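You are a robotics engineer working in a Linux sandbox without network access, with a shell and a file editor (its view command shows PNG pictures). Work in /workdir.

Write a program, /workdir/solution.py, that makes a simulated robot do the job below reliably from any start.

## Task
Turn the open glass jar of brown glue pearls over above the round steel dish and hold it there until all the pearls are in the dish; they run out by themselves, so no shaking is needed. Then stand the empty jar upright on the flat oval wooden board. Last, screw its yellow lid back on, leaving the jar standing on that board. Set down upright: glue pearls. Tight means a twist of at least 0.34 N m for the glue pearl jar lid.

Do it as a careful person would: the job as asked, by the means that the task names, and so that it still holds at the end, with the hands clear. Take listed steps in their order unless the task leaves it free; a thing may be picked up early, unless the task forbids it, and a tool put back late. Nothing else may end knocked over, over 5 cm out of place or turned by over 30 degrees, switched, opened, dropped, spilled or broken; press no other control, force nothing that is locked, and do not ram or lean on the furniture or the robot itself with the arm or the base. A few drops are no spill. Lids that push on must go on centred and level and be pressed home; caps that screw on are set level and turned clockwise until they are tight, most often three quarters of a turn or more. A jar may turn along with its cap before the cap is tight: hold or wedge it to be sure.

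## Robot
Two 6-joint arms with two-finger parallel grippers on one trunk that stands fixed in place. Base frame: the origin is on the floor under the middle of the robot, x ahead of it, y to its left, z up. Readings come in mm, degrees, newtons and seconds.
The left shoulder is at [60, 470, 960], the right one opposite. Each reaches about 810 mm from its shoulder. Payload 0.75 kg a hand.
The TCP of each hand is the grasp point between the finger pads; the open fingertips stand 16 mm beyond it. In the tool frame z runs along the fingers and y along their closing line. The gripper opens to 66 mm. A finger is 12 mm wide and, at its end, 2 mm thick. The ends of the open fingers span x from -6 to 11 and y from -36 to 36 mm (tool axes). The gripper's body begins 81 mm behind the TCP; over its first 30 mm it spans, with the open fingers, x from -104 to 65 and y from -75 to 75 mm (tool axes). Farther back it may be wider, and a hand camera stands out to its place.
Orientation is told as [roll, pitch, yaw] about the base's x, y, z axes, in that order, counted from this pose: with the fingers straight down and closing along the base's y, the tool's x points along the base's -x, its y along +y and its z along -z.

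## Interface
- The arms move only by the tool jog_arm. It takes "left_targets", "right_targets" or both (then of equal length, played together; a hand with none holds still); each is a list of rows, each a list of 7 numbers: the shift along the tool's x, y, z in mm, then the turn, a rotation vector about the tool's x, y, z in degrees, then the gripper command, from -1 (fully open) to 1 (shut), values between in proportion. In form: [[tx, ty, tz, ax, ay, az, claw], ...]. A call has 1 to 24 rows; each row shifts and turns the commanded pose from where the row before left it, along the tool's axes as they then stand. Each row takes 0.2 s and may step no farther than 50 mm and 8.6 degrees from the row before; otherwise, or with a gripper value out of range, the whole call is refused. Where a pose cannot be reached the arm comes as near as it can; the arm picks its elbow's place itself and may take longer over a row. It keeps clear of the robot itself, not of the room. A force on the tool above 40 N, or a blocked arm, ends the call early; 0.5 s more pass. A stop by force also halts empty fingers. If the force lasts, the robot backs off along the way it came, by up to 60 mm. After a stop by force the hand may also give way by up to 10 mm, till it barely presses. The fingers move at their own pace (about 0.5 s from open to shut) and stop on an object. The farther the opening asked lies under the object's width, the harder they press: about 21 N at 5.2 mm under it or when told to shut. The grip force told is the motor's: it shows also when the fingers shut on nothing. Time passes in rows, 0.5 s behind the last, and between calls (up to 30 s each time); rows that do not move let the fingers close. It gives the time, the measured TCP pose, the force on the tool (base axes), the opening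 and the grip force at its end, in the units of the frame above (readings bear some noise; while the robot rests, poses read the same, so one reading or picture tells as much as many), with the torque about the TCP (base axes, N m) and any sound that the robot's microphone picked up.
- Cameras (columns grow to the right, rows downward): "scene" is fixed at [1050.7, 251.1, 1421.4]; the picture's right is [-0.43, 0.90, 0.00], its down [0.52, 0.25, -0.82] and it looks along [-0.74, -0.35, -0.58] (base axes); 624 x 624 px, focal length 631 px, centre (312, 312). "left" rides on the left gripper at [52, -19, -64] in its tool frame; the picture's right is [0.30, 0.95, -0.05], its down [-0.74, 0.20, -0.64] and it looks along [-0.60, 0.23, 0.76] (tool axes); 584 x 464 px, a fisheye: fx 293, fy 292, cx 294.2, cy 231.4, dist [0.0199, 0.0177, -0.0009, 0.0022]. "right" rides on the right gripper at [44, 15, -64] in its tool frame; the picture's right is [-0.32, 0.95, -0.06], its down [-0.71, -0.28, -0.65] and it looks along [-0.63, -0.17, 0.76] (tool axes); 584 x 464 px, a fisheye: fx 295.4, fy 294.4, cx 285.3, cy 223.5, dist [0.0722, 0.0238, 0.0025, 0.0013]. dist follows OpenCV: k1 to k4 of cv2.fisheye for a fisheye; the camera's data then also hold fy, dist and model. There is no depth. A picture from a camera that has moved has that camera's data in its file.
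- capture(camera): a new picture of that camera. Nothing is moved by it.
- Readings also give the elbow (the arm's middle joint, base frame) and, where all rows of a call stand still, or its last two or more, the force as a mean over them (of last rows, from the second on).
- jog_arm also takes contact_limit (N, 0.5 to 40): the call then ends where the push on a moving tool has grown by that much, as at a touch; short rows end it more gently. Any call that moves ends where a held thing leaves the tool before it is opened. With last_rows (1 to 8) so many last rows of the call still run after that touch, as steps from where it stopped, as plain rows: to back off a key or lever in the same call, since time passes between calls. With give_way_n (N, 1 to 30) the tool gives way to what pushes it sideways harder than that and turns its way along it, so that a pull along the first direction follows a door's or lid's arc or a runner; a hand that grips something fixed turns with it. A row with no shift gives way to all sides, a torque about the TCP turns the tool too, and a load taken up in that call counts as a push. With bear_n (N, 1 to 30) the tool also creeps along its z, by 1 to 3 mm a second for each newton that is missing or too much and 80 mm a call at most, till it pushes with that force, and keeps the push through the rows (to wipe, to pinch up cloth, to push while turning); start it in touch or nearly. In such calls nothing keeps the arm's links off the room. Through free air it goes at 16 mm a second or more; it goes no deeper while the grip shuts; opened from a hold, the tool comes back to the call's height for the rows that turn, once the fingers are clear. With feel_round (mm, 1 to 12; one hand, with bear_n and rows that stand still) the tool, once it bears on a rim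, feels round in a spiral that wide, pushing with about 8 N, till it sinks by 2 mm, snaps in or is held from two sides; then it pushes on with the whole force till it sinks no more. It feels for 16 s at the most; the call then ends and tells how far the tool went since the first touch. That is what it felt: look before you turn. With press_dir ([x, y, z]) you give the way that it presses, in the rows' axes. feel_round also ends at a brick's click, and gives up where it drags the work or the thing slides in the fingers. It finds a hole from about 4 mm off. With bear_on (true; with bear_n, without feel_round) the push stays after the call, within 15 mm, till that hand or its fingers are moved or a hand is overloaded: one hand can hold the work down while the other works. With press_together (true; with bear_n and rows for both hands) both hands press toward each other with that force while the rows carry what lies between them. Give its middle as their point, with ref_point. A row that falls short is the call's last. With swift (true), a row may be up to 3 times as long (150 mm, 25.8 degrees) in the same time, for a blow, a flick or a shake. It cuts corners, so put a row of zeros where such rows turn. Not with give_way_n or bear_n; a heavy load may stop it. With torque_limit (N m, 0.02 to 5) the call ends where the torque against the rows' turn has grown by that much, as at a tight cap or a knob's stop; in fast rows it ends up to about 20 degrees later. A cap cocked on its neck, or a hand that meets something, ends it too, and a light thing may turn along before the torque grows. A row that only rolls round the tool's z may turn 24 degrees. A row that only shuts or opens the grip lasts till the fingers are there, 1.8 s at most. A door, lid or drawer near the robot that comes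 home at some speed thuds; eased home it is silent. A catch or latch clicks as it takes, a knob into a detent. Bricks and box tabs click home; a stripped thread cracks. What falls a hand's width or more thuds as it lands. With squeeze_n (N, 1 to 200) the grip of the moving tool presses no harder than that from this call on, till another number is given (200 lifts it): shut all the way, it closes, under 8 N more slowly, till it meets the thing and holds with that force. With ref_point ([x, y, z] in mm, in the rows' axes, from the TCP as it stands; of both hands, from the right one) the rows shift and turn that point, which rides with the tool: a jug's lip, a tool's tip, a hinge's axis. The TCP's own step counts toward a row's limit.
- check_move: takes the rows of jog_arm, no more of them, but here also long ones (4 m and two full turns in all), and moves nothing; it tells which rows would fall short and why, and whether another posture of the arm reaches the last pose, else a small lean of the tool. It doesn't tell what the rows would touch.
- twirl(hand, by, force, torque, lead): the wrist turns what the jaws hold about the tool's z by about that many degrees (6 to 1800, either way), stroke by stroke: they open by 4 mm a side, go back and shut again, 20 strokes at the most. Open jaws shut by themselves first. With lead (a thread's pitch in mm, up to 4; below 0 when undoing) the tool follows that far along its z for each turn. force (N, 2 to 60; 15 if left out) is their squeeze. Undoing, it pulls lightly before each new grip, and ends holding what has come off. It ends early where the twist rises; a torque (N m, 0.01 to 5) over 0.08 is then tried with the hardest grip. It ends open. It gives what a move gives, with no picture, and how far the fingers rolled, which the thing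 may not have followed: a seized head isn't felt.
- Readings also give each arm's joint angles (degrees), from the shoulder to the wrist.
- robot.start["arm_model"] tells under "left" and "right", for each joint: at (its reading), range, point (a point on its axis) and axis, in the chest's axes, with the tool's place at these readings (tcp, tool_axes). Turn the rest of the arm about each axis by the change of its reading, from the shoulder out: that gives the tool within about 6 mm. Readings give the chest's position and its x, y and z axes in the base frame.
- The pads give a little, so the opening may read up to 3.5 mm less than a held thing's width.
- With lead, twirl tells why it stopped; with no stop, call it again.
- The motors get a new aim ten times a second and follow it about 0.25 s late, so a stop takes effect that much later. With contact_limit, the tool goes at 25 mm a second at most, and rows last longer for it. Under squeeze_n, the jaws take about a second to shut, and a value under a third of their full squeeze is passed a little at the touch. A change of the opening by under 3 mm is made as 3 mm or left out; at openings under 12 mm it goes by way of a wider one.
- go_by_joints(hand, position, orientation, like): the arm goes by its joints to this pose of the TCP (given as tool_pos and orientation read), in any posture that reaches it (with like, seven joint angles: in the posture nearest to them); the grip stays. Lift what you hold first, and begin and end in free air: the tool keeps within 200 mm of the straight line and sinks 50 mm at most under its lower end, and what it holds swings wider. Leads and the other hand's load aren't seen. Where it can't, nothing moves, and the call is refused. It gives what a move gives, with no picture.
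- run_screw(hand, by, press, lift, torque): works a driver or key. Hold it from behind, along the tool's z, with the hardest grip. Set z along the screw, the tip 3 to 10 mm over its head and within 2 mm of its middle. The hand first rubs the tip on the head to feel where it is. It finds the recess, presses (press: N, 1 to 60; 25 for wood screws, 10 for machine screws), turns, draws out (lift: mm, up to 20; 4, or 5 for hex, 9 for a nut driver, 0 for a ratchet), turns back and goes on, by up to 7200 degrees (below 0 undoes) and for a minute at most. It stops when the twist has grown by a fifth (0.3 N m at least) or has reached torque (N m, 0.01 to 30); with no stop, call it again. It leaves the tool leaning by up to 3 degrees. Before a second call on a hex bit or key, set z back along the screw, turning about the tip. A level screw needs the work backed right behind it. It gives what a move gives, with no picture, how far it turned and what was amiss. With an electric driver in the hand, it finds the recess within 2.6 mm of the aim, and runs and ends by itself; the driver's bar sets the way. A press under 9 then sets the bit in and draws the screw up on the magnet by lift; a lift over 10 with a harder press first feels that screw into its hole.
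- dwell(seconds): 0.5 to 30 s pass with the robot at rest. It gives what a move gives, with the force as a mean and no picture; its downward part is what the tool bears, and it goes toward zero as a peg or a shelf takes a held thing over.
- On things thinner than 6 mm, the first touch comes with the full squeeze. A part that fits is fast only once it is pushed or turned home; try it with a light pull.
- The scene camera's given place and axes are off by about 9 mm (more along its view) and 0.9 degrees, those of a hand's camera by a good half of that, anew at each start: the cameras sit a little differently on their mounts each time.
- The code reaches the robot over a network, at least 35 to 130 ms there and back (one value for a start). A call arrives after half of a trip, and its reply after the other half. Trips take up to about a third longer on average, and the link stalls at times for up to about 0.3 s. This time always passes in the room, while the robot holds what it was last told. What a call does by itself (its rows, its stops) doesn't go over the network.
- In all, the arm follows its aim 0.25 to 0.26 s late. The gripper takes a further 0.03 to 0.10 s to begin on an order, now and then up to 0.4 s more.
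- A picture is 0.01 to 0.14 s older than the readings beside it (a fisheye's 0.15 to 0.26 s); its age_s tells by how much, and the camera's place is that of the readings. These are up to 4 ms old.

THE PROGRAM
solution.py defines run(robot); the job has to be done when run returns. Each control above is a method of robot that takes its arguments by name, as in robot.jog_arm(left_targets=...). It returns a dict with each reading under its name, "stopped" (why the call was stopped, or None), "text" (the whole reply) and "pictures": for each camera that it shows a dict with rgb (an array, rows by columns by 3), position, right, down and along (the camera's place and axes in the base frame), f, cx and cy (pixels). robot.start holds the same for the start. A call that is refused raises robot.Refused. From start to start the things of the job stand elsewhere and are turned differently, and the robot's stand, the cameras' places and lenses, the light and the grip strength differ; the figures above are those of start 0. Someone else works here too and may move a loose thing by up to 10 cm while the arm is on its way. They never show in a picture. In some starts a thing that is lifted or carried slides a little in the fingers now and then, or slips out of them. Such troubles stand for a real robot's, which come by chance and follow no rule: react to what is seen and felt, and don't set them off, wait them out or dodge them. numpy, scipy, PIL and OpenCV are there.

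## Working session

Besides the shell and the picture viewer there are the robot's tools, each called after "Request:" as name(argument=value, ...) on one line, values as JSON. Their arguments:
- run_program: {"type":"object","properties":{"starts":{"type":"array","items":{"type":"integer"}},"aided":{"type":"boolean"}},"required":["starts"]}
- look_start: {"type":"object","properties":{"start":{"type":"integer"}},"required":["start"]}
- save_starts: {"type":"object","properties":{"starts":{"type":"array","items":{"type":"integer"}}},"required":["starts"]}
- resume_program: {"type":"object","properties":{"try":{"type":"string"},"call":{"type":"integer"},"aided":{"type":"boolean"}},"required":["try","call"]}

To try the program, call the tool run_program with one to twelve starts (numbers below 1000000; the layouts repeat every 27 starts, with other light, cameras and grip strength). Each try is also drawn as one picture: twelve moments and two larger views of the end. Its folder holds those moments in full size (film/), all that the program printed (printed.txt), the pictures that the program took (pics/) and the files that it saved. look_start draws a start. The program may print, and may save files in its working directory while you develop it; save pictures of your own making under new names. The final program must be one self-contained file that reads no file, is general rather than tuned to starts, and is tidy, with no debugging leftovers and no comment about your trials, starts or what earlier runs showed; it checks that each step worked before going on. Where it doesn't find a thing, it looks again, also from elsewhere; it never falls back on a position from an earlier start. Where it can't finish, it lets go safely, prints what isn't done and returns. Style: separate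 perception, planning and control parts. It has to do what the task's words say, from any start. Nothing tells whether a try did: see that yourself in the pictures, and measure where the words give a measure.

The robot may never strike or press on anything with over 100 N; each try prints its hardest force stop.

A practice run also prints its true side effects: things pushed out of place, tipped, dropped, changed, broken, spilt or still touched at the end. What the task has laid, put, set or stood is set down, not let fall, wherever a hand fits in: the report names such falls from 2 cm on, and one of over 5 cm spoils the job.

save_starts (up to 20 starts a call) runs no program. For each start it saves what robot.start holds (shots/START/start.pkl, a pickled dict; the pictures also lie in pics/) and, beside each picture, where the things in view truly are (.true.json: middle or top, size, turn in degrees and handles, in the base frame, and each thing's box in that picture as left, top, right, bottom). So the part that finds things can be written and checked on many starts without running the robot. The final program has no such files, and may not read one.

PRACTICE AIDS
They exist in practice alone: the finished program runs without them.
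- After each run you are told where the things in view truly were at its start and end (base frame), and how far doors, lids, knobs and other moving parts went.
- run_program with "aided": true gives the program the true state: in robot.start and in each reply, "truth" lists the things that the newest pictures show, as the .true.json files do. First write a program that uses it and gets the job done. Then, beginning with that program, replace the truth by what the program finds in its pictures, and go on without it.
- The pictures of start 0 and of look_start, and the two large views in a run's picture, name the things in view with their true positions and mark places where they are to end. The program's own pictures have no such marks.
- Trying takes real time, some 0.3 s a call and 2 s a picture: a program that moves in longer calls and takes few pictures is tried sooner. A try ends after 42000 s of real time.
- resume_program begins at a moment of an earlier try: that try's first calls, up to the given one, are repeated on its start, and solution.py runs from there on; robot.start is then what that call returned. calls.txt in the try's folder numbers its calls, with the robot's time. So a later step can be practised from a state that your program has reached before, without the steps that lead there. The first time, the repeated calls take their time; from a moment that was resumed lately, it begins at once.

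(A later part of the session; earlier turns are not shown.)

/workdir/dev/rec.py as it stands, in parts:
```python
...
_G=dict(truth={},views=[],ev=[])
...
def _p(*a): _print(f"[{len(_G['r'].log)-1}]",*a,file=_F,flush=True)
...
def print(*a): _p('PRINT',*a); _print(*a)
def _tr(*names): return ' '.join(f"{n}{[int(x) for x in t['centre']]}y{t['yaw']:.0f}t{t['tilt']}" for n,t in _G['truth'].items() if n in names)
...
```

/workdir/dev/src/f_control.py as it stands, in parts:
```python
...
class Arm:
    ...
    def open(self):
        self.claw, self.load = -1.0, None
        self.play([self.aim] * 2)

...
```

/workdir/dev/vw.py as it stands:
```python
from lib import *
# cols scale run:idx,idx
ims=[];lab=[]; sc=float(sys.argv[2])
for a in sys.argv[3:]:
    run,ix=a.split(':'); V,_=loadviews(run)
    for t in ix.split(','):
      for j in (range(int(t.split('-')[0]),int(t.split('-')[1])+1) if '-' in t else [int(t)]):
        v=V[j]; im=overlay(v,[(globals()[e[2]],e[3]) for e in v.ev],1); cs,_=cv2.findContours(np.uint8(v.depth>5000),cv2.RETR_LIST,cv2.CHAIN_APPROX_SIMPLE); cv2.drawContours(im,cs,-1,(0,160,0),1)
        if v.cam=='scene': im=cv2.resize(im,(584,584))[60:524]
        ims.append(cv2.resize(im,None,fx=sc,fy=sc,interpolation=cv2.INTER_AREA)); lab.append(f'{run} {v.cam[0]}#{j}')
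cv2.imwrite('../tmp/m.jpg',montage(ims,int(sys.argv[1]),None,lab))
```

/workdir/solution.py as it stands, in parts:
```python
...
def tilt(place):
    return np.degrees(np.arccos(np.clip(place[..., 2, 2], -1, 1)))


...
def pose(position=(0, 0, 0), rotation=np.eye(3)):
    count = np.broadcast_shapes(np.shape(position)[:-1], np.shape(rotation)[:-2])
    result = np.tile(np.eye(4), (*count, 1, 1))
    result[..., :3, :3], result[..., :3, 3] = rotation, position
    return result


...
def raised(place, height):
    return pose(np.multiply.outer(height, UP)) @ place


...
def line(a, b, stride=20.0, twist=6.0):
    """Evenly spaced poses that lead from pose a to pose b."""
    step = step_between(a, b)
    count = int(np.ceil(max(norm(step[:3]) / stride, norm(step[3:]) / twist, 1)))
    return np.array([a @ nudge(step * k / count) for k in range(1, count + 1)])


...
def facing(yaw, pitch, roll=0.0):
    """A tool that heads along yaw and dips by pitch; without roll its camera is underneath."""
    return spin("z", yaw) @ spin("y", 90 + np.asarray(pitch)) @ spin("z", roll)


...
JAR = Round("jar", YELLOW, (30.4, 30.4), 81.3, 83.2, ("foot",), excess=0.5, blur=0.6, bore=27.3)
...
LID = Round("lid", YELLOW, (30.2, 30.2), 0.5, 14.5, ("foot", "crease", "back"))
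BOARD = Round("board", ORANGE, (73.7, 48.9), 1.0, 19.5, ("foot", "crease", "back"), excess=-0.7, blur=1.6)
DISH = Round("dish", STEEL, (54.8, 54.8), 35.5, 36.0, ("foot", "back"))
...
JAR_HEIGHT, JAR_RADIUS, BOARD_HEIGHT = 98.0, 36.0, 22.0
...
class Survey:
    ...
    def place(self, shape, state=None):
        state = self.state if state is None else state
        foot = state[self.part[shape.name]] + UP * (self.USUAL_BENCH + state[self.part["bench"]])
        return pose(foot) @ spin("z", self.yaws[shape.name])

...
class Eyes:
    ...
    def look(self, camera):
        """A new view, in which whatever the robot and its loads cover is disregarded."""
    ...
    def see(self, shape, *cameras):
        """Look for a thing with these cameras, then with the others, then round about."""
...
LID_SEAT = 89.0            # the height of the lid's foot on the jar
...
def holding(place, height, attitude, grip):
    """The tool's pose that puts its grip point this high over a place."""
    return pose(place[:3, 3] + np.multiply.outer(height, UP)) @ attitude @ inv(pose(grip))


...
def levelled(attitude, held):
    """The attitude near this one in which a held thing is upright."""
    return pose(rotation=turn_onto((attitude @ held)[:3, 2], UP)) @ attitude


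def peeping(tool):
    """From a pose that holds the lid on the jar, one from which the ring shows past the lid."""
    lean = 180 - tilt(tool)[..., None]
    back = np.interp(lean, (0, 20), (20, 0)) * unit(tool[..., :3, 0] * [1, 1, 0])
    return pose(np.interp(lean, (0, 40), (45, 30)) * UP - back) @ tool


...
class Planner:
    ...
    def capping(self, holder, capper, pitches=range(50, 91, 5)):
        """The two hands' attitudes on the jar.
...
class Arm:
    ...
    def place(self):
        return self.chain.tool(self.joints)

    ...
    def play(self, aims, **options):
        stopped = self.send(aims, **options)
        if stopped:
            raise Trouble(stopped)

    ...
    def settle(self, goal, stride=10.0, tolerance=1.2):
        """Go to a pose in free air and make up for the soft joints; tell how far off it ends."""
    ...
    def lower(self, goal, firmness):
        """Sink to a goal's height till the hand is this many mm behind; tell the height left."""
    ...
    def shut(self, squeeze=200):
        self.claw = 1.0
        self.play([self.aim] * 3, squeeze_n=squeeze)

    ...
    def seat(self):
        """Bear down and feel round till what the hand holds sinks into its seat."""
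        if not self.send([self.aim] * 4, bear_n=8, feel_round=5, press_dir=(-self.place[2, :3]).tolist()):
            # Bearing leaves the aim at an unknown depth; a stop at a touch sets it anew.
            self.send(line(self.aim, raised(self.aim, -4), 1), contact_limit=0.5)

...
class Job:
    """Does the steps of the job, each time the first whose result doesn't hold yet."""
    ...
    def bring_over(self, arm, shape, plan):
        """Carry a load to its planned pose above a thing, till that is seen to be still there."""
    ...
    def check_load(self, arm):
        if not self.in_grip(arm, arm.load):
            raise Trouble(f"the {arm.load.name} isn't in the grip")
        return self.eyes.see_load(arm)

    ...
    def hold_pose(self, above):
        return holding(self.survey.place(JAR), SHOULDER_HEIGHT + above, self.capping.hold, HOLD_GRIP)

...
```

```bash
cd /workdir/runs; grep -v ' ok v\|settle\|twist' 021_start0/dbg.txt | cut -c1-190 | head -150
```

```text
[0] ===== find_things
[7] discover jar True 0 jar[410, -47, 853]y-23t0
[7] discover lid True 0 lid[525, 217, 811]y-51t0
[7] discover board True 0 board[561, 28, 815]y80t0
[7] discover dish True 0 dish[639, -199, 822]y100t0
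[7] ===== take_jar
[17] shut r t35  [415.8 -55.5 892.3] F [-12  -9   6] w [66.0, 53.3] jar[411, -47, 853]y-23t0 lid[525, 217, 811]y-51t0
[18]   r#8 load jar ok w53.3 slid-0.6 [ 4.5 -0.4  5.4] pitch 21.9 roll -0.0 tilt 0.8 jar[411, -47, 853]y-23t0
[20]   r#9 load jar ok w53.3 slid-0.6 [ 4.5 -0.4  5.4] pitch 21.9 roll -0.1 tilt 1.3 jar[409, -48, 894]y-23t1
[20] ===== pour
[23]   r#11 load jar ok w53.0 slid2.6 [ 1.4 -0.4  6.3] pitch 23.4 roll -0.2 tilt 1.2 jar[641, -201, 914]y-46t2
[30]   r#15 load jar ok w53.0 slid2.3 [ 1.6 -0.9  6.1] pitch 23.5 roll -1.4 tilt 65.8 jar[694, -207, 910]y-36t64
[37]   r#16 load jar ok w53.0 slid1.2 [ 2.8 -0.5  6.1] pitch 25.7 roll -0.4 tilt 160.9 jar[648, -179, 964]y164t161
[40]   r#17 load jar ok w53.0 slid0.8 [ 3.4 -0.5  6.2] pitch 30.1 roll -0.3 tilt 6.7 jar[643, -196, 935]y-45t7
[40] ===== stand_jar
[43]   r#19 load jar ok w53.0 slid0.8 [ 3.2 -0.1  5.8] pitch 30.7 roll 0.3 tilt 0.7 jar[559, 49, 912]y-40t0
[47]   r#23 load jar ok w53.0 slid0.8 [ 3.2 -0.1  5.8] pitch 30.7 roll 0.3 tilt 0.7 jar[559, 49, 912]y-40t0
[47] PRINT Trouble: pearls are left in the jar
[47] ===== recover
[48] open l t87  [ 307.3  269.9 1060.7] F [ 9 -5 -1] w [66.0, 53.0] jar[559, 49, 912]y-40t0 lid[525, 217, 811]y-51t0
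[51] ===== pour
[54]   r#25 load jar ok w53.0 slid0.8 [ 3.3 -0.4  6.2] pitch 30.2 roll -0.0 tilt 0.1 jar[638, -198, 926]y-45t0
[61]   r#29 load jar ok w53.0 slid0.9 [ 3.2 -0.9  6.1] pitch 30.8 roll -0.9 tilt 64.2 jar[694, -200, 907]y-30t63
[68]   r#30 load jar ok w53.0 slid0.4 [ 3.  -1.1  5.1] pitch 37.3 roll -2.0 tilt 155.9 jar[650, -178, 982]y164t161
[71]   r#31 load jar ok w53.0 slid12.1 [-6.6 -0.3 11.7] pitch 33.9 roll 0.6 tilt 3.4 jar[640, -198, 919]y-45t3
[71] ===== stand_jar
[73] STOP stopped in row 8 (right hand): the held thing left the tool; the commanded pose is now the measured one {}
[73] PRINT Trouble: stopped in row 8 (right hand): the held thing left the tool; the commanded pose is now the measured one
[73] ===== recover
[74] open l t139  [ 310.6  270.3 1063.4] F [ 4 -3  4] w [66.0, 0.0] jar[608, -87, 853]y-51t0 lid[525, 217, 811]y-51t0
[76] open r t142  [613.3 -75.9 985.4] F [-7 -4 -2] w [66.0, 65.7] jar[608, -87, 853]y-51t0 lid[525, 217, 811]y-51t0
[80] ===== find_things
[87] discover jar True 0 jar[608, -87, 853]y-51t0
[87] ===== take_jar
[98] shut r t178  [611.5 -95.1 892.9] F [-9 -3  3] w [66.0, 54.6] jar[609, -87, 853]y-51t0 lid[525, 217, 811]y-51t0
[99]   r#41 load jar ok w54.6 slid0.1 [3.5 0.  4.8] pitch 23.3 roll 0.1 tilt 0.2 jar[609, -87, 853]y-51t0
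[101]   r#42 load jar ok w54.6 slid0.1 [3.5 0.  4.9] pitch 23.4 roll 0.1 tilt 0.9 jar[607, -88, 890]y-51t1
[101] ===== stand_jar
[104]   r#44 load jar ok w53.6 slid1.9 [0.8 0.3 3.5] pitch 25.1 roll 0.5 tilt 2.1 jar[563, 46, 915]y-55t2
[108]   r#48 load jar ok w53.6 slid2.0 [0.8 0.3 3.5] pitch 25.1 roll 0.5 tilt 1.9 jar[563, 46, 915]y-55t2
[108] PRINT Trouble: pearls are left in the jar
[108] ===== recover
[109] open l t186  [ 308.4  270.2 1063. ] F [ 1 -2 -8] w [66.0, 53.6] jar[563, 46, 915]y-55t2 lid[525, 217, 811]y-51t0
[112] ===== pour
[115]   r#50 load jar ok w53.6 slid2.1 [0.8 0.  4. ] pitch 24.5 roll 0.3 tilt 0.9 jar[641, -196, 925]y-66t1
[121]   r#54 load jar ok w53.6 slid1.7 [ 1.2 -0.1  3.7] pitch 24.3 roll -0.5 tilt 64.8 jar[694, -210, 910]y-64t64
[127]   r#55 load jar ok w53.3 slid1.5 [0.6 0.1 2.3] pitch 26.0 roll -0.2 tilt 161.2 jar[649, -182, 963]y-174t161
[130]   r#56 load jar ok w53.3 slid1.8 [0.4 0.1 2.5] pitch 26.3 roll 0.1 tilt 2.2 jar[640, -202, 936]y-69t2
[130] ===== stand_jar
[133]   r#58 load jar ok w53.3 slid1.8 [0.1 0.2 2.1] pitch 27.2 roll 0.1 tilt 0.8 jar[559, 52, 911]y-63t0
[137]   r#62 load jar ok w53.3 slid1.8 [0.1 0.3 2.1] pitch 27.2 roll 0.2 tilt 0.6 jar[559, 52, 911]y-63t0
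[142]   r#63 load jar ok w53.3 slid1.9 [-0.   0.4  2.1] pitch 27.4 roll 0.5 tilt 0.6 jar[563, 47, 887]y-63t1
[148] lower r t247 13.08 [569.2  42.7 914.3] F [6 4 5] w [66.0, 53.3] jar[565, 47, 875]y-63t0 lid[525, 217, 811]y-51t0
[149] relax r t248  [569.3  42.7 914.3] F [18 12 -3] w [66.0, 53.3] jar[565, 47, 875]y-64t0 lid[525, 217, 811]y-51t0
[150] open r t249  [569.3  42.8 914.2] F [13 10 -4] w [66.0, 66.0] jar[565, 47, 875]y-64t0 lid[525, 217, 811]y-51t0
[152] ===== hold_jar
[152] capping pitch 50 stroke 40
[158]   r#66 jar NOT SEEN v1.00 s0.63
[175] lower r t280 1.33 [565.5  37.5 902.6] F [-12  -7   9] w [66.0, 66.0] jar[565, 47, 875]y-64t0 lid[525, 217, 811]y-51t0
[176] shut r t281  [565.8  37.4 902.6] F [-6 -4  8] w [66.0, 65.4] jar[565, 46, 875]y-64t0 lid[525, 217, 811]y-51t0
[176] ===== take_lid
[194] shut l t300  [528.6 214.  820.2] F [ 5 -4 -2] w [59.5, 65.4] jar[565, 46, 875]y-64t0 lid[524, 218, 812]y-50t0
[195]   l#73 load lid ok w59.5 slid-0.2 [ 2.6 -0.4  4. ] pitch 49.8 roll 0.8 tilt 0.7 lid[524, 218, 812]y-50t0
[197]   l#74 load lid ok w59.5 slid-0.5 [ 2.7 -0.3  3.6] pitch 50.2 roll 0.4 tilt 0.4 lid[525, 219, 855]y-50t0
[197] ===== set_lid
[200]   l#76 load lid ok w59.5 slid-0.4 [ 3.  -0.3  3.4] pitch 49.2 roll 0.3 tilt 1.2 lid[567, 46, 953]y-76t0
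[207]   l#80 load lid NOT SEEN w59.5 slid-0.4 [ 3.  -0.3  3.4] pitch 49.2 roll 0.3 tilt 0.2 lid[567, 46, 941]y-76t1
[223] lower l t326 3.65 [570.3  41.9 931.4] F [-1 -1  8] w [59.5, 65.1] jar[566, 45, 875]y-65t0 lid[566, 45, 923]y-76t0
[224]   l#81 load lid ok w59.5 slid-0.2 [ 2.9 -0.2  3.7] pitch 47.6 roll 0.4 tilt 1.3 lid[566, 45, 923]y-76t0
[224] PRINT seated [-0.4 -1.1 89.5] 1.2835216048295992
[224] ===== screw
[229] open l t332  [572.1  44.5 927.3] F [-18  10   0] w [66.0, 64.8] jar[566, 45, 875]y-65t0 lid[566, 45, 922]y-115t0
[231]   l#82 jar NOT SEEN v0.75 s0.46
[234] shut l t338  [570.2  41.9 931.3] F [-17  18   0] w [60.5, 64.8] jar[566, 45, 875]y-65t0 lid[566, 45, 922]y-115t0
[239] open l t343  [570.5  42.9 930. ] F [-22  14  -2] w [66.0, 64.8] jar[566, 45, 875]y-65t0 lid[566, 45, 922]y-154t0
[241]   l#84 jar NOT SEEN v0.76 s0.62
[244] shut l t349  [571.3  41.3 932. ] F [ 4 -3  0] w [59.5, 64.8] jar[566, 45, 875]y-65t0 lid[566, 45, 922]y-154t0
[249] open l t355  [570.3  41.8 930.1] F [-21  16  -4] w [66.0, 64.5] jar[566, 45, 875]y-65t0 lid[566, 45, 922]y167t0
[251]   l#86 jar NOT SEEN v0.75 s0.63
[254] shut l t361  [571.6  40.9 930. ] F [-18  18  -1] w [60.1, 64.5] jar[566, 45, 875]y-66t0 lid[566, 45, 922]y167t0
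[259] open l t366  [572.6  42.9 928.2] F [-22  14  -2] w [66.0, 64.5] jar[566, 45, 875]y-66t0 lid[566, 45, 921]y128t0
[261]   l#88 jar NOT SEEN v0.74 s0.64
[264] shut l t373  [570.7  41.3 931.4] F [-19  18   1] w [59.2, 64.2] jar[566, 45, 875]y-66t0 lid[566, 45, 921]y128t0
[269] open l t378  [572.2  43.1 929.4] F [-20  13  -1] w [66.0, 64.2] jar[566, 45, 875]y-66t0 lid[566, 45, 921]y89t0
[276] shut l t386  [572.1  41.  931.3] F [-4  6 -3] w [60.1, 64.2] jar[565, 45, 875]y-66t0 lid[565, 45, 921]y89t0
[281] open l t392  [572.6  42.6 931.2] F [-23  14  -2] w [66.0, 64.2] jar[565, 45, 875]y-66t0 lid[565, 45, 920]y50t0
[283]   l#91 jar NOT SEEN v0.78 s0.55
[288] shut l t400  [571.8  41.6 932.3] F [ 18 -18   0] w [59.5, 64.2] jar[566, 45, 875]y-66t0 lid[566, 45, 920]y51t0
[293] open l t406  [571.7  43.1 933.7] F [-23  14  -1] w [66.0, 61.7] jar[565, 47, 875]y-76t0 lid[565, 47, 920]y12t0
[294] open r t408  [566.4  36.8 906.1] F [-2 -2  0] w [66.0, 66.0] jar[565, 47, 875]y-76t0 lid[565, 47, 920]y13t0
[295] relax r t409  [566.5  36.3 906.5] F [13 12 -6] w [66.0, 66.0] jar[565, 47, 875]y-76t0 lid[565, 47, 920]y13t0
[300] lower r t413 -0.56 [568.1  36.3 902.3] F [-17 -12   9] w [66.0, 66.0] jar[566, 46, 875]y-77t0 lid[566, 46, 920]y12t0
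[301] shut r t415  [568.3  36.4 902.2] F [-6 -4  5] w [66.0, 65.4] jar[567, 46, 875]y-77t0 lid[567, 46, 920]y12t0
[303]   l#93 jar NOT SEEN v0.81 s0.53
[306] shut l t420  [572.7  42.6 930.8] F [-7  6  3] w [60.5, 65.4] jar[567, 46, 875]y-77t0 lid[567, 46, 920]y12t0
[311] open l t427  [573.8  44.4 930. ] F [-14   8   0] w [66.0, 60.8] jar[567, 47, 875]y-104t0 lid[567, 47, 920]y-26t0
[312] open r t428  [569.   37.3 907.1] F [ 8  5 -3] w [66.0, 66.0] jar[567, 47, 875]y-104t0 lid[567, 47, 920]y-26t0
[313] relax r t429  [569.3  36.6 906.8] F [-1  1  0] w [66.0, 66.0] jar[567, 47, 875]y-104t0 lid[567, 47, 920]y-26t0
[318] lower r t434 -0.69 [569.   37.  902.2] F [-7 -4  7] w [66.0, 66.0] jar[567, 47, 875]y-104t0 lid[567, 47, 920]y-26t0
[319] shut r t435  [569.   36.9 902.1] F [-13 -10  10] w [66.0, 65.1] jar[567, 47, 875]y-104t0 lid[567, 47, 920]y-26t0
[321]   l#95 jar NOT SEEN v0.79 s0.56
[324] shut l t441  [574.9  42.8 931.4] F [-15  13   0] w [59.5, 64.8] jar[567, 47, 875]y-104t0 lid[567, 47, 920]y-26t0
[329] open l t448  [577.5  44.4 931.6] F [-3  2  1] w [66.0, 61.4] jar[570, 52, 875]y-140t0 lid[570, 52, 920]y-62t0
[330] open r t449  [569.6  37.9 907.5] F [ 4  5 -1] w [66.0, 66.0] jar[569, 53, 875]y-140t0 lid[569, 53, 920]y-62t0
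[331] relax r t450  [569.3  38.2 907. ] F [-10  -7   1] w [66.0, 66.0] jar[569, 53, 875]y-140t0 lid[569, 53, 920]y-62t0
[337] lower r t455 -0.54 [571.1  37.4 902.3] F [-18 -14   9] w [66.0, 66.0] jar[572, 52, 875]y-140t0 lid[572, 52, 920]y-62t0
[338] shut r t457  [571.1  37.5 902.4] F [-12  -8   8] w [66.0, 65.4] jar[572, 52, 875]y-140t0 lid[572, 52, 920]y-62t0
[340]   l#97 jar NOT SEEN v1.00 s0.43
[344] shut l t463  [578.   48.8 931.1] F [ 22 -20   0] w [60.5, 64.8] jar[573, 52, 875]y-140t0 lid[573, 52, 920]y-61t0
[349] open l t470  [583.5  49.2 931.6] F [-2  5  2] w [66.0, 60.8] jar[581, 54, 875]y-177t1 lid[581, 54, 920]y-98t1
[350] open r t472  [576.   33.1 906.1] F [3 2 0] w [66.0, 66.0] jar[580, 53, 876]y-177t2 lid[579, 52, 921]y-98t2
[351] relax r t473  [576.2  32.3 905.7] F [-6 -4 -2] w [66.0, 66.0] jar[580, 53, 876]y-177t2 lid[579, 52, 921]y-98t2
[354] lower r t476 -0.04 [575.6  33.6 902.9] F [-16 -14   8] w [66.0, 66.0] jar[580, 53, 876]y-177t2 lid[578, 52, 921]y-99t2
[355] shut r t477  [575.6  33.7 903.1] F [-18 -16   8] w [66.0, 65.1] jar[580, 53, 876]y-177t2 lid[579, 52, 921]y-99t2
[357]   l#99 jar NOT SEEN v0.81 s0.55
[360] shut l t483  [580.4  52.8 929.1] F [-8 12  0] w [60.1, 60.8] jar[579, 56, 876]y-174t3 lid[577, 55, 921]y-96t3
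[365] open l t490  [583.6  54.6 928.8] F [-22  16  -3] w [66.0, 57.7] jar[582, 58, 876]y144t2 lid[581, 58, 921]y-138t2
[366] open r t491  [575.8  34.4 908.6] F [ 7  6 -4] w [66.0, 66.0] jar[579, 54, 876]y141t3 lid[577, 54, 921]y-141t3
[367] relax r t492  [575.9  34.7 908. ] F [-2  1 -3] w [66.0, 66.0] jar[579, 54, 876]y141t3 lid[577, 54, 921]y-141t3
[372] lower r t496 -0.29 [576.5  36.9 902.6] F [-12  -9   7] w [66.0, 66.0] jar[579, 54, 876]y141t3 lid[577, 54, 921]y-141t3
[373] shut r t498  [576.7  37.3 902.4] F [-18 -15  10] w [66.0, 65.1] jar[579, 55, 876]y141t2 lid[578, 54, 921]y-141t3
[375]   l#101 jar NOT SEEN v0.75 s0.63
[385] shut l t509  [580.9  53.1 930.9] F [-8  8  0] w [60.5, 63.5] jar[578, 56, 876]y140t2 lid[577, 56, 921]y-141t2
[390] open l t516  [579.8  53.1 930.6] F [-11   6   0] w [66.0, 61.1] jar[575, 51, 876]y104t1 lid[574, 52, 921]y-178t1
[391] open r t517  [575.   39.3 906.1] F [-5 -3  5] w [66.0, 66.0] jar[575, 50, 875]y104t0 lid[575, 50, 920]y-178t0
[392] relax r t518  [574.8  39.6 905.5] F [-13  -9   1] w [66.0, 66.0] jar[575, 50, 875]y104t0 lid[575, 50, 920]y-178t0
[394] lower r t519 0.41 [577.1  41.3 903.3] F [-18 -14   9] w [66.0, 66.0] jar[575, 50, 875]y104t0 lid[575, 50, 920]y-178t0
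[395] shut r t521  [577.2  41.2 903.6] F [-16 -12   7] w [66.0, 63.9] jar[576, 49, 875]y104t0 lid[576, 49, 920]y-178t0
[397]   l#103 jar NOT SEEN v1.00 s0.32
[402] shut l t528  [583.8  44.5 932.3] F [-17  13   0] w [59.2, 62.9] jar[578, 47, 875]y104t1 lid[578, 48, 920]y-178t1
[407] open l t535  [591.7  51.  931.8] F [-24  16  -4] w [66.0, 58.6] jar[588, 57, 876]y71t2 lid[587, 59, 921]y149t2
[408] open r t536  [581.1  38.3 907.7] F [-5 -6  4] w [66.0, 66.0] jar[589, 57, 875]y72t1 lid[588, 57, 920]y150t1
[409] relax r t537  [582.1  38.2 909.4] F [-13 -10   2] w [66.0, 66.0] jar[589, 56, 875]y72t1 lid[588, 57, 920]y150t1
[416] lower r t543 1.31 [582.6  38.1 904.2] F [-11 -11  11] w [66.0, 66.0] jar[589, 56, 875]y73t1 lid[588, 56, 920]y151t1
[417] shut r t545  [583.   38.9 904.7] F [-8 -7  9] w [66.0, 61.7] jar[588, 58, 875]y72t1 lid[587, 58, 920]y151t1
[418] open r t546  [583.   38.8 904.7] F [-1 -1  2] w [66.0, 66.0] jar[588, 58, 875]y73t1 lid[588, 57, 920]y151t1
[419] relax r t547  [582.9  38.8 904.7] F [11 10 -5] w [66.0, 66.0] jar[588, 58, 875]y73t1 lid[588, 57, 920]y151t1
[429] lower r t556 -0.65 [582.   38.6 902.3] F [-2 -3  6] w [66.0, 66.0] jar[586, 58, 875]y73t0 lid[586, 58, 920]y151t0
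[430] shut r t558  [582.   38.6 902.3] F [-2 -2  5] w [66.0, 65.4] jar[586, 58, 875]y73t0 lid[586, 58, 920]y151t0
[432]   l#105 jar NOT SEEN v1.00 s0.28
[441] shut l t569  [587.   58.6 930.1] F [-15  16   0] w [59.5, 63.9] jar[582, 62, 876]y75t2 lid[581, 62, 921]y154t2
[446] open l t576  [592.4  64.4 928.8] F [-22  17  -3] w [66.0, 55.2] jar[589, 70, 875]y40t0 lid[589, 70, 920]y119t0
[447] open r t578  [580.7  39.8 908.1] F [ 3  2 -1] w [66.0, 65.7] jar[589, 69, 876]y39t2 lid[587, 69, 921]y117t2
[448] relax r t579  [581.2  39.5 907.6] F [-6 -5  1] w [66.0, 65.7] jar[589, 69, 876]y39t2 lid[587, 69, 921]y117t2
[452] lower r t583 -0.49 [581.6  42.6 902.4] F [-14 -13   8] w [66.0, 65.7] jar[589, 69, 876]y39t3 lid[587, 68, 921]y117t3
[453] shut r t584  [581.2  43.8 905.9] F [-7 -8  6] w [66.0, 58.3] jar[589, 71, 876]y37t2 lid[588, 72, 921]y115t2
[454] open r t586  [581.1  43.8 905.8] F [-6 -6  4] w [66.0, 66.0] jar[589, 70, 876]y38t2 lid[587, 69, 921]y116t2
[455] relax r t586  [581.5  43.4 907.3] F [3 2 0] w [66.0, 66.0] jar[589, 70, 876]y38t2 lid[587, 69, 921]y116t2
[468] lower r t598 0.47 [583.1  51.3 903.4] F [0 0 7] w [66.0, 66.0] jar[587, 70, 876]y38t2 lid[586, 70, 921]y117t2
[469] shut r t599  [582.8  51.4 903.4] F [-4 -4  6] w [66.0, 65.4] jar[587, 71, 876]y38t2 lid[586, 70, 921]y117t2
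```

```bash
cd /workdir/runs; cat > ../dev/tw.sh <<'E'
# twist table per stroke
for d in "$@"; do echo $d; python3 - $d <<'P'
import sys,re
o=''
for l in open(f'/workdir/runs/{sys.argv[1].replace("_","_start")}/dbg.txt'):
    m=re.match(r'\[(\d+)\] twist (.) t\d+ (\S+) .* w \[(\S+), (\S+)\](?: jar.*?y(\S+?)t\d+ lid.*?y(\S+?)t)?',l)
    if m: o+=f" {m[3]}/{m[5] if m[2]=='l' else m[4]}/j{m[6]}"
    elif ' open ' in l and o: print('  ',o); o=''
P
done
E
sh ../dev/tw.sh 021_0 | head -14; sh ../dev/tw.sh 021_5 021_7 021_14;  sed -n '/take_lid/,/= screw/p' 021_start5/dbg.txt | cut -c1-180 | head -60; grep 'load\|STOP\|=====' 021_start14/dbg.txt | cut -c1-150
```

```text
021_0
    -0.03/65.1/j-65 -0.03/65.1/j-65 0.08/65.1/j-65 0.05/64.8/j-65
    -0.03/64.8/j-65 0.02/64.8/j-65 0.14/64.8/j-65 0.14/64.8/j-65
    -0.02/64.5/j-65 0.09/64.5/j-65 0.13/64.5/j-65 0.15/64.5/j-65
    -0.0/64.5/j-66 0.07/64.5/j-66 0.1/64.5/j-66 0.08/64.5/j-66
    -0.11/64.2/j-66 0.04/64.2/j-66 0.14/64.2/j-66 0.14/64.2/j-66
    0.03/64.2/j-66 0.02/64.2/j-66 -0.06/64.2/j-66 0.12/64.2/j-66
    -0.17/64.2/j-66 0.05/63.9/j-67 0.1/62.0/j-75 0.29/62.0/j-77
    0.32/65.4/j-79 0.5/65.7/j-84 0.22/63.5/j-94 0.31/60.8/j-104
    0.29/64.8/j-112 0.05/63.5/j-123 0.2/60.8/j-133 0.46/61.4/j-140
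    0.53/64.8/j-148 0.37/62.6/j-157 0.14/61.7/j-167 0.46/61.1/j-176
    0.06/60.5/j177 0.25/59.2/j167 0.26/59.8/j157 0.07/58.3/j147
    0.44/62.6/j132 0.59/63.2/j124 0.47/62.3/j114 0.57/61.1/j104
    0.49/63.2/j96 0.1/61.1/j85 0.44/60.5/j77 0.45/60.5/j68
021_5
    0.4/60.5/j10 0.25/60.5/j3 0.27/59.2/j-7 -0.03/58.1/j-16 -0.05/57.8/j-16 0.09/57.8/j-17 0.29/58.1/j-20
    0.15/65.6/j-19 0.15/65.6/j-19 0.12/65.6/j-19 0.13/65.6/j-19 0.12/65.6/j-19 0.16/65.6/j-19 0.15/65.6/j-19
    0.04/65.6/j-19 0.11/65.6/j-19 0.07/65.6/j-19 0.12/65.6/j-19 0.11/65.6/j-19 0.1/65.6/j-19 0.08/65.6/j-19
    0.1/65.6/j-18 0.16/65.6/j-18 0.14/65.6/j-18 0.07/65.6/j-18 0.12/65.6/j-18 0.14/65.6/j-18 0.11/65.6/j-18
    0.14/65.6/j-18 0.17/65.6/j-18 0.1/65.6/j-18 0.23/65.6/j-18 0.46/65.6/j-18 0.71/65.6/j-19
    0.78/66.0/j-20
021_7
    -0.02/65.0/j89 -0.03/65.0/j89 0.06/64.7/j89 0.07/64.7/j89
    -0.01/64.7/j89 0.05/64.7/j89 0.07/64.7/j89 0.12/64.7/j89
    0.07/64.7/j88 0.03/64.7/j88 0.19/64.7/j88 0.16/64.7/j88
    0.03/64.7/j88 -0.0/64.7/j88 0.04/64.7/j88 0.02/64.7/j88
    -0.1/64.4/j88 0.07/64.4/j88 0.03/64.4/j88 0.07/64.4/j88
    0.03/64.4/j88 0.02/64.4/j88 0.06/64.4/j88 0.05/64.4/j88
    0.06/64.4/j88 0.28/64.4/j87 0.4/63.3/j83 0.7/63.0/j82
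    0.74/63.3/j78
021_14
    0.13/64.0/j-174 0.1/64.0/j-174 0.11/64.0/j-174 0.13/64.0/j-174
    0.08/63.6/j-174 0.07/63.6/j-174 0.14/63.6/j-174 0.14/63.6/j-174
    0.09/63.2/j-174 0.11/63.2/j-174 0.08/63.2/j-174 0.09/63.2/j-174
    0.12/63.2/j-174 0.12/63.2/j-174 0.07/63.2/j-174 0.1/63.2/j-173
    0.1/62.8/j-173 0.11/62.8/j-173 0.08/62.8/j-173 0.09/62.8/j-173
    0.1/62.4/j-173 0.1/62.4/j-173 0.11/62.4/j-173 0.07/62.4/j-173
    0.26/62.4/j-173 0.52/62.4/j-173 0.68/62.4/j-175
    0.67/62.4/j-177
[70] ===== take_lid
[72]   l#30 lid ok v0.98 s0.98 q0.88 top [448.8 263.4 790.5] n [ 2.3 -0.6] -> [451.7 261.4 789.1] err [ 2.7  2.4 -0.9]
[73] settle l t119 1.41 [454.2 260.1 834. ] F [ 3 -3  6] w [66.0, 64.9] jar[359, 84, 861]y22t0 lid[449, 259, 798]y-4t0
[74]   l#31 lid ok v1.00 s1.00 q0.90 top [449.8 261.8 789.4] n [-0.1  0.8] -> [451.2 261.5 789.4] err [ 2.2  2.5 -0.6]
[75] settle l t121 0.74 [453.8 259.4 808. ] F [ 3 -1  6] w [66.0, 64.9] jar[359, 84, 861]y22t0 lid[449, 259, 798]y-4t0
[76]   l#32 lid ok v0.88 s0.99 q0.89 top [449.7 261.6 790. ] n [-0.3  0.5] -> [450.8 261.5 789.7] err [ 1.8  2.5 -0.3]
[77] shut l t123  [454.1 259.3 807.8] F [ 4 -3  8] w [59.2, 64.9] jar[359, 84, 861]y22t0 lid[450, 259, 798]y-4t0
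[78]   l#33 load lid ok w59.2 slid-1.9 [4.5 0.1 2.2] pitch 89.8 roll -0.1 tilt 0.3 lid[450, 259, 798]y-4t0
[80]   l#34 load lid ok w59.2 slid-1.9 [4.4 0.1 2.1] pitch 89.6 roll -0.1 tilt 0.3 lid[450, 259, 841]y-4t0
[80] ===== set_lid
[81]   s#35 jar ok v1.00 s0.99 q0.99 top [365.1  89.7 821.1] n [-0.1 -3.7] -> [360.8  84.7 811.7] err [ 1.8  0.7 -0.3]
[83]   l#36 load lid ok w59.2 slid-1.7 [ 4.3 -0.1  2.3] pitch 88.9 roll -0.9 tilt 1.1 lid[380, 96, 953]y60t3
[86]   s#37 jar ok v0.42 s1.00 q1.00 top [365.5  90.3 822. ] n [-1.  -3.3] -> [361.   84.5 811.8] err [ 2.   0.5 -0.2]
[86]   l#38 jar ok v0.59 s1.00 q1.00 top [358.7  84.5 814.7] n [0.1 3.7] -> [360.7  84.7 811.5] err [ 1.7  0.7 -0.5]
[86]   r#39 jar ok v1.00 s0.97 q0.97 top [361.6  83.6 811.1] n [ 0.3 -1. ] -> [360.9  84.4 811.3] err [ 1.9  0.4 -0.7]
[88] settle l t133 0.79 [363.7  86.6 934.4] F [-3  4 -8] w [59.2, 64.9] jar[359, 84, 861]y22t0 lid[361, 83, 925]y60t1
[89]   l#40 load lid ok w59.2 slid-1.8 [4.3 0.1 2.2] pitch 89.2 roll -0.6 tilt 0.3 lid[361, 83, 926]y60t1
[93] settle l t137 0.68 [364.   86.6 928.5] F [ 13 -17   0] w [59.2, 64.9] jar[359, 84, 861]y22t0 lid[361, 84, 919]y60t2
[97] lower l t141 11.77 [364.8  86.8 925.8] F [  9 -10  17] w [59.2, 64.9] jar[359, 84, 861]y22t0 lid[362, 84, 917]y60t2
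[98] STOP stopped in row 4 (left hand): it sank and bears again, or is held from two sides; the commanded pose is now the measured one {'the left tool went since the first touch': 
[98] seat l t154  [358.7  87.8 917.6] F [-1  1  4] w [59.2, 61.9] jar[356, 85, 861]y21t0 lid[356, 85, 909]y61t0
[99]   l#41 load lid ok w59.2 slid-2.2 [ 6.5 -1.3  2.1] pitch 85.0 roll -3.6 tilt 6.3 lid[356, 85, 909]y61t0
[99] PRINT seated [-5.5  0.5 89.5] 6.314681081568331
[99] PRINT Trouble: the lid doesn't sit on the jar's neck
[99] ===== recover
[101] open r t157  [357.2  80.6 897.5] F [2 2 0] w [59.2, 66.0] jar[354, 86, 861]y20t0 lid[356, 85, 925]y61t0
[104] ===== hold_jar
[104] capping pitch 90 stroke 70
[107]   r#42 jar ok v1.00 s0.92 q0.87 top [356.7  89.8 812.2] n [ 0.2 -0.4] -> [360.9  85.1 811.2] err [ 6.9 -0.9 -0.8]
[108] settle r t175 1.16 [362.5  41.2 904.6] F [-10 -12   6] w [59.2, 66.0] jar[354, 86, 861]y20t0 lid[356, 85, 925]y61t0
[109]   r#43 jar ok v1.00 s0.94 q0.94 top [360.8  87.4 811.8] n [-0.  -0.5] -> [360.9  85.5 811.2] err [ 6.9 -0.5 -0.8]
[110] settle r t177 0.67 [360.8  77.7 901.6] F [ -9 -12   7] w [59.2, 66.0] jar[354, 86, 861]y20t0 lid[356, 85, 925]y61t0
[111]   r#44 jar ok v0.89 s0.94 q0.86 top [359.3  86.9 810.6] n [-0.4 -1.2] -> [360.5  85.7 811.2] err [ 6.5 -0.3 -0.8]
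[117] lower r t182 0.49 [360.3  78.  891.6] F [-10 -11   9] w [59.2, 66.0] jar[354, 86, 861]y20t0 lid[356, 85, 925]y61t0
[118] shut r t184  [360.4  78.5 891.6] F [-12 -13   9] w [59.2, 65.6] jar[355, 86, 861]y19t0 lid[356, 85, 925]y61t0
[118] ===== set_lid
[119]   s#45 jar ok v0.42 s1.00 q1.00 top [358.3  90.1 817.9] n [ 1.  -0.6] -> [358.4  86.3 811.3] err [ 3.4  0.3 -0.7]
[121]   l#46 load lid ok w59.2 slid-2.5 [ 4.  -0.3  1.5] pitch 86.7 roll -1.6 tilt 6.5 lid[371, 97, 951]y60t6
[124]   s#47 jar ok v0.33 s0.95 q0.95 top [359.7  91.5 820. ] n [ 1.1 -1.1] -> [357.7  86.4 811.3] err [ 2.7  0.4 -0.7]
[124]   l#48 jar ok v0.46 s1.00 q1.00 top [355.1  87.5 811.2] n [5.7 0.4] -> [357.4  86.6 811.3] err [ 2.4  0.6 -0.7]
[124]   r#49 jar ok v1.00 s0.99 q0.99 top [358.4  85.6 811.8] n [ 0.1 -1.1] -> [357.7  86.1 811.2] err [ 2.7  0.1 -0.8]
[125] settle l t188 1.41 [361.3  88.7 934.6] F [ 2 -2  6] w [58.8, 65.6] jar[355, 86, 861]y19t0 lid[357, 87, 925]y62t2
[126]   l#50 load lid ok w58.8 slid-1.7 [4.3 0.2 2.3] pitch 88.6 roll 0.1 tilt 1.8 lid[357, 87, 925]y62t2
[128] settle l t190 0.48 [361.5  88.7 929.4] F [-12  14  -4] w [58.8, 65.6] jar[355, 86, 861]y19t0 lid[357, 86, 920]y62t2
[133] lower l t194 11.78 [362.   87.6 925.9] F [  9 -10  20] w [58.8, 65.3] jar[355, 86, 861]y19t0 lid[358, 86, 917]y62t1
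[134] STOP stopped in row 4 (left hand): it sank and bears again, or is held from two sides; the commanded pose is now the measured one {'the left tool went since the first touch':
[134] seat l t203  [362.4  88.4 915.4] F [-1  0  3] w [59.2, 63.9] jar[356, 86, 861]y19t0 lid[358, 86, 913]y62t12
[135]   l#51 load lid ok w59.2 slid-8.1 [ 3.1 -0.6 -4.3] pitch 77.3 roll -2.2 tilt 12.1 lid[358, 86, 913]y62t12
[135] PRINT seated [-0.4 -1.4 94.3] 12.122825972600612
[135] PRINT Trouble: the lid doesn't sit on the jar's neck
[135] ===== recover
[136] ===== set_lid
[137]   s#52 jar ok v0.36 s1.00 q1.00 top [362.6  93.2 823.7] n [ 0.2 -0.8] -> [357.7  86.1 811.2] err [ 1.7  0.1 -0.8]
[139]   l#53 load lid ok w59.2 slid-8.3 [ 3.2 -0.5 -4.6] pitch 77.2 roll -1.9 tilt 0.5 lid[363, 92, 948]y62t1
[142]   s#54 jar ok v0.49 s1.00 q1.00 top [362.   92.4 821.9] n [-0.2 -1.8] -> [357.7  86.1 811.3] err [ 1.7  0.1 -0.7]
[142]   l#55 jar ok v0.51 s0.97 q0.97 top [356.9  84.4 812.7] n [-0.5  2.3] -> [357.4  86.1 811.2] err [ 1.4  0.1 -0.8]
[142]   r#56 jar ok v1.00 s0.99 q0.96 top [359.1  85.3 811.5] n [-0.1 -0.9] -> [358.   85.7 811.1] err [ 2.  -0.3 -0.9]
[144] settle l t210 0.58 [361.5  88.1 927.7] F [ 3 -3  6] w [59.2, 63.9] jar[356, 86, 861]y19t0 lid[358, 86, 925]y62t1
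[145]   l#57 load lid ok w59.2 slid-8.3 [ 3.2 -0.5 -4.5] pitch 77.1 roll -2.1 tilt 0.3 lid[358, 86, 924]y62t1
[150] settle l t214 0.58 [360.8  88.9 922.7] F [1 1 0] w [59.2, 63.9] jar[356, 86, 861]y19t0 lid[358, 86, 920]y62t1
[0] ===== find_things
[7] ===== take_jar
[19]   r#10 load jar ok w54.0 slid-0.2 [ 3.8 -0.5  4.9] pitch 22.6 roll 0.4 tilt 0.7 jar[351, -4, 842]y-173t0
[21]   r#11 load jar ok w54.0 slid-0.1 [ 3.8 -0.7  5. ] pitch 22.6 roll 0.1 tilt 1.0 jar[349, -5, 882]y-173t1
[21] ===== pour
[23] STOP stopped in row 8 (right hand): the held thing left the tool; the commanded pose is now the measured one {}
[23] ===== recover
[30] ===== find_things
[42] ===== take_jar
[52]   r#24 load jar ok w53.2 slid-0.9 [ 4.2 -0.2  3.8] pitch 22.9 roll 0.4 tilt 0.3 jar[448, -41, 842]y-177t0
[54]   r#25 load jar ok w53.2 slid-1.3 [ 4.5 -0.7  3.7] pitch 22.4 roll -0.5 tilt 1.4 jar[446, -43, 880]y-176t1
[54] ===== pour
[57]   r#27 load jar ok w53.2 slid-1.3 [ 4.5 -0.9  3.7] pitch 22.4 roll -0.7 tilt 0.2 jar[638, -187, 914]y162t1
[63]   r#31 load jar ok w53.2 slid-1.0 [ 4.2 -0.9  3.9] pitch 23.0 roll -0.8 tilt 65.1 jar[695, -194, 891]y-157t65
[70]   r#32 load jar NOT SEEN w53.2 slid-1.0 [ 4.2 -0.9  3.9] pitch 23.0 roll -0.8 tilt 162.7 jar[648, -168, 951]y-40t163
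[73]   r#33 load jar ok w52.8 slid-0.3 [ 3.9 -0.5  4.7] pitch 24.4 roll -0.4 tilt 1.8 jar[641, -187, 918]y164t2
[73] ===== stand_jar
[77]   r#36 load jar ok w52.8 slid5.9 [-2.3 -0.6  6.4] pitch 27.2 roll -0.6 tilt 2.8 jar[445, 91, 896]y179t2
[81]   r#40 load jar ok w52.8 slid6.0 [-2.4 -0.6  6.4] pitch 27.3 roll -0.6 tilt 2.7 jar[445, 91, 896]y179t2
[83]   r#41 load jar ok w52.8 slid5.9 [-2.3 -0.3  6.4] pitch 27.1 roll -0.0 tilt 0.5 jar[447, 90, 878]y-175t1
[94] ===== hold_jar
[118] ===== take_lid
[126]   l#51 load lid ok w60.0 slid-1.7 [3.8 0.1 2.3] pitch 89.2 roll 0.4 tilt 0.7 lid[423, 230, 801]y-17t0
[128]   l#52 load lid ok w60.0 slid-1.8 [3.8 0.2 2.1] pitch 88.6 roll 0.6 tilt 1.4 lid[422, 230, 845]y-17t0
[128] ===== set_lid
[132]   l#54 load lid ok w60.0 slid-1.8 [4.  0.  2.2] pitch 89.6 roll -0.2 tilt 0.9 lid[428, 86, 954]y-148t2
[138]   l#58 load lid ok w60.0 slid-1.9 [ 4.  -0.2  2.1] pitch 89.1 roll -0.6 tilt 0.5 lid[447, 90, 930]y-149t1
[156]   l#59 load lid ok w60.0 slid-1.4 [ 5.7 -1.4  2.8] pitch 85.0 roll -3.4 tilt 5.1 lid[448, 91, 912]y-148t0
[156] ===== screw
[231] ===== check_result
```

```bash
cd /workdir/dev; python3 vw.py 3 0.8 021_0:23,16,82 021_5:39 021_14:32 021_7:16
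```

```text
(no output)
```

View /workdir/tmp/m.jpg

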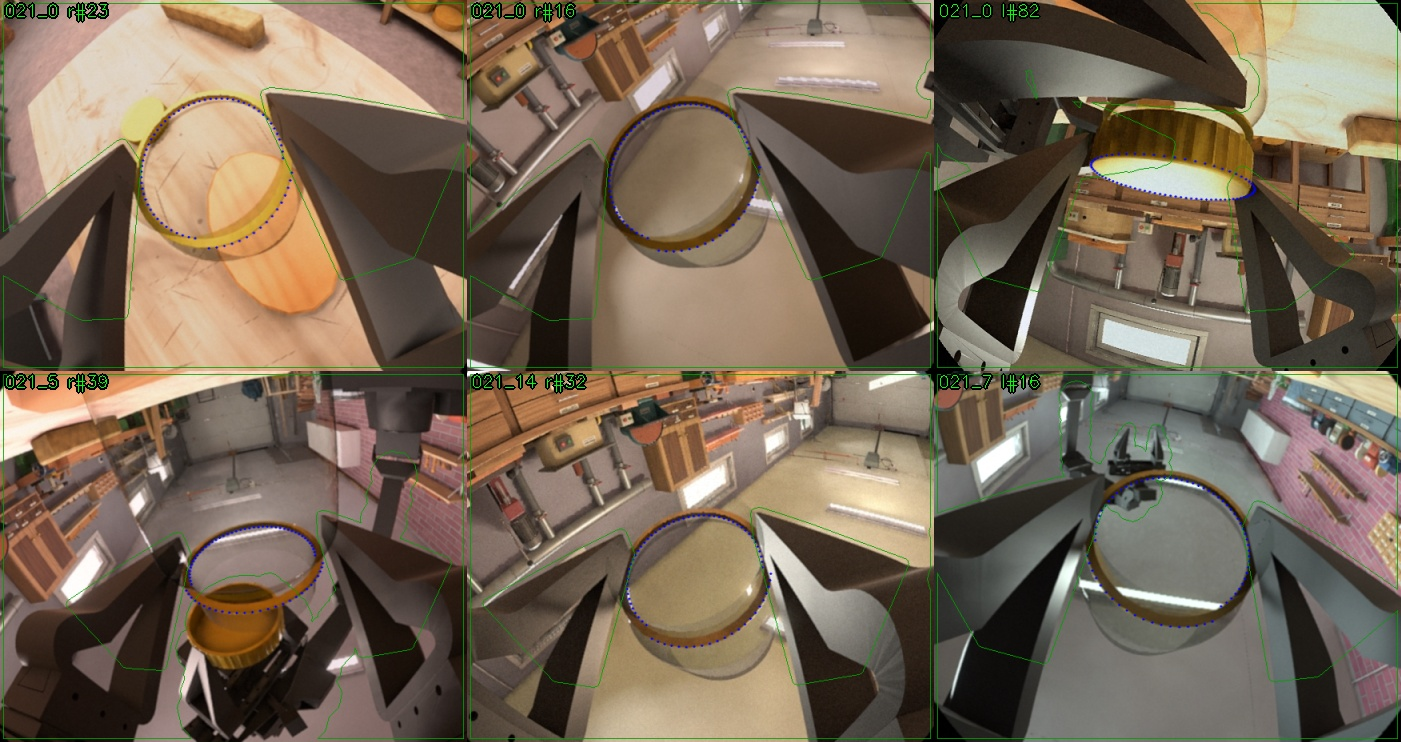

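```bash
cd /workdir/dev; cat > mk.sh <<'E'
cd /workdir/dev; if [ "$1" = final ]; then cat src/*.py > ../solution.py; else cat src/*.py $1 rec.py > ../solution.py; fi; python3 -m py_compile ../solution.py; rm -rf ../__pycache__
E
cat > x/resume.py <<'E'

THINGS=(BOARD,DISH,JAR,LID)
_init=Job.__init__
def _i(s,r): _init(s,r); s.emptied=r.start['t']>0
Job.__init__=_i
E
cat x/resume.py > x/press.py; cat >> x/press.py <<'E'
def clamp(self):
    arm=self.pourer
    arm.lower(self.hold_pose(-8), 5)
    for k in range(5):
        arm.play(line(arm.aim,raised(arm.aim,-6),3)); R=_G['r'].log[-1][2]
        _p('press',k,arm.place[:3,3],'dip',round(tilt(arm.place)-90,1),'lag',np.round(arm.lag*100).astype(int),'F',R[arm.hand+'_force'],arm.opening,_tr('jar','board'))
        self.eyes.see(JAR,arm.hand)
    arm.shut(); self.jar_held=True; self.eyes.see(JAR,arm.hand,'scene')
Job.clamp=clamp
def set_lid(self):
    arm = self.capper
    def goal(height):
        attitude = levelled(facing(self.capping.first_yaw, self.capping.pitch), arm.held)
        return holding(self.survey.place(JAR), height, attitude, arm.held[:3, 3])
    def pic():
        v=self.eyes.look(self.pourer.hand); T=_G['truth']
        _G['ev']+=[(v.idx,'prior','LID',inv(v.place)@arm.place@arm.held,dict(T['lid'])),(v.idx,'prior','JAR',inv(v.place)@self.survey.place(JAR),dict(T['jar']))]
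        _p('pic',v.idx,(arm.place@arm.held-self.survey.place(JAR))[:3,3],_G['r'].log[-2][2].get(arm.hand+'_force'),_tr('jar','lid'))
    self.bring_over(arm, JAR, lambda: peeping(goal(LID_SEAT))); pic()
    arm.settle(goal(JAR_HEIGHT + 12), tolerance=2); pic()
    self.check_load(arm)
    for d in ((0,0,7),(3,0,6),(0,3,5),(-3,0,4),(0,-3,4),(0,0,3)):
        arm.settle(pose(d)@goal(JAR_HEIGHT), 4, 1); pic()
    for h in (0,-3,-6,-12):
        r=arm.lower(goal(JAR_HEIGHT+h),4); pic()
        if r>1: break
    if arm.lower(goal(LID_SEAT - 3), 1) > 5:
        arm.seat(); pic()
    self.check_load(arm)
    arm.load, self.lid_on = None, True
Job.set_lid=set_lid
E
sh mk.sh x/press.py; for s in 0 5 7 14; do grep -m1 '= hold_jar' ../runs/021_start$s/dbg.txt; done; sed -n '150,154p' ../runs/021_start0/calls.txt | cut -c1-150
```

```text
[152] ===== hold_jar
[57] ===== hold_jar
[58] ===== hold_jar
[94] ===== hold_jar
150 249.3 s jog_arm
151 251.6 s jog_arm
152 251.7 s capture
153 257.5 s jog_arm
154 262.9 s jog_arm
```

Request:
resume_program(try="021_start0", call=151, aided=true)

```text
start 0: the program ran to its end; ended at 498 s after 214 calls; force stops 0; side effects: none; picture: runs/022_start0/film.png
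truly, at the start (base frame, mm): glue pearl jar middle [410.0, -47.0, 853.0], turned -23.0 degrees; screw dish middle [639.0, -199.0, 822.0], turned 100.0 degrees; oval beech plaque middle [561.0, 28.0, 815.0], turned 80.0 degrees; glue pearl jar lid middle [525.0, 217.0, 811.0], turned -51.0 degrees
truly, at the end (base frame, mm): glue pearl jar middle [568.0, 50.0, 875.0], turned -75.0 degrees; screw dish middle [639.0, -199.0, 822.0], turned 100.0 degrees; oval beech plaque middle [563.0, 29.0, 815.0], turned 80.0 degrees; glue pearl jar lid middle [568.0, 50.0, 920.0], turned 4.0 degrees
```

Request:
resume_program(try="021_start5", call=56, aided=true)

```text
start 5: the program ran to its end; ended at 536 s after 231 calls; force stops 0; side effects: none; picture: runs/023_start5/film.png
truly, at the start (base frame, mm): glue pearl jar middle [324.0, -60.0, 839.0], turned 17.0 degrees; screw dish middle [382.0, -206.0, 808.0], turned -169.0 degrees; oval beech plaque middle [356.0, 83.0, 801.0], turned 18.0 degrees; glue pearl jar lid middle [449.0, 259.0, 798.0], turned -4.0 degrees; turner wax stick middle [517.0, -30.0, 800.0], turned 111.0 degrees
truly, at the end (base frame, mm): glue pearl jar middle [359.0, 83.0, 861.0], turned 23.0 degrees; screw dish middle [382.0, -206.0, 808.0], turned -169.0 degrees; oval beech plaque middle [356.0, 83.0, 801.0], turned 18.0 degrees; glue pearl jar lid middle [449.0, 259.0, 798.0], turned -4.0 degrees; crepe rubber cleaning stick middle [587.0, 325.0, 808.0], turned 88.0 degrees; turner wax stick middle [517.0, -30.0, 800.0], turned 111.0 degrees
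Trouble: not found: dish
Trouble: not found: dish
Trouble: not found: dish
Trouble: not found: dish
Trouble: not found: dish
Trouble: not found: dish
Trouble: not found: dish
Trouble: not found: dish
Not done: lid screwed tight, last check
```

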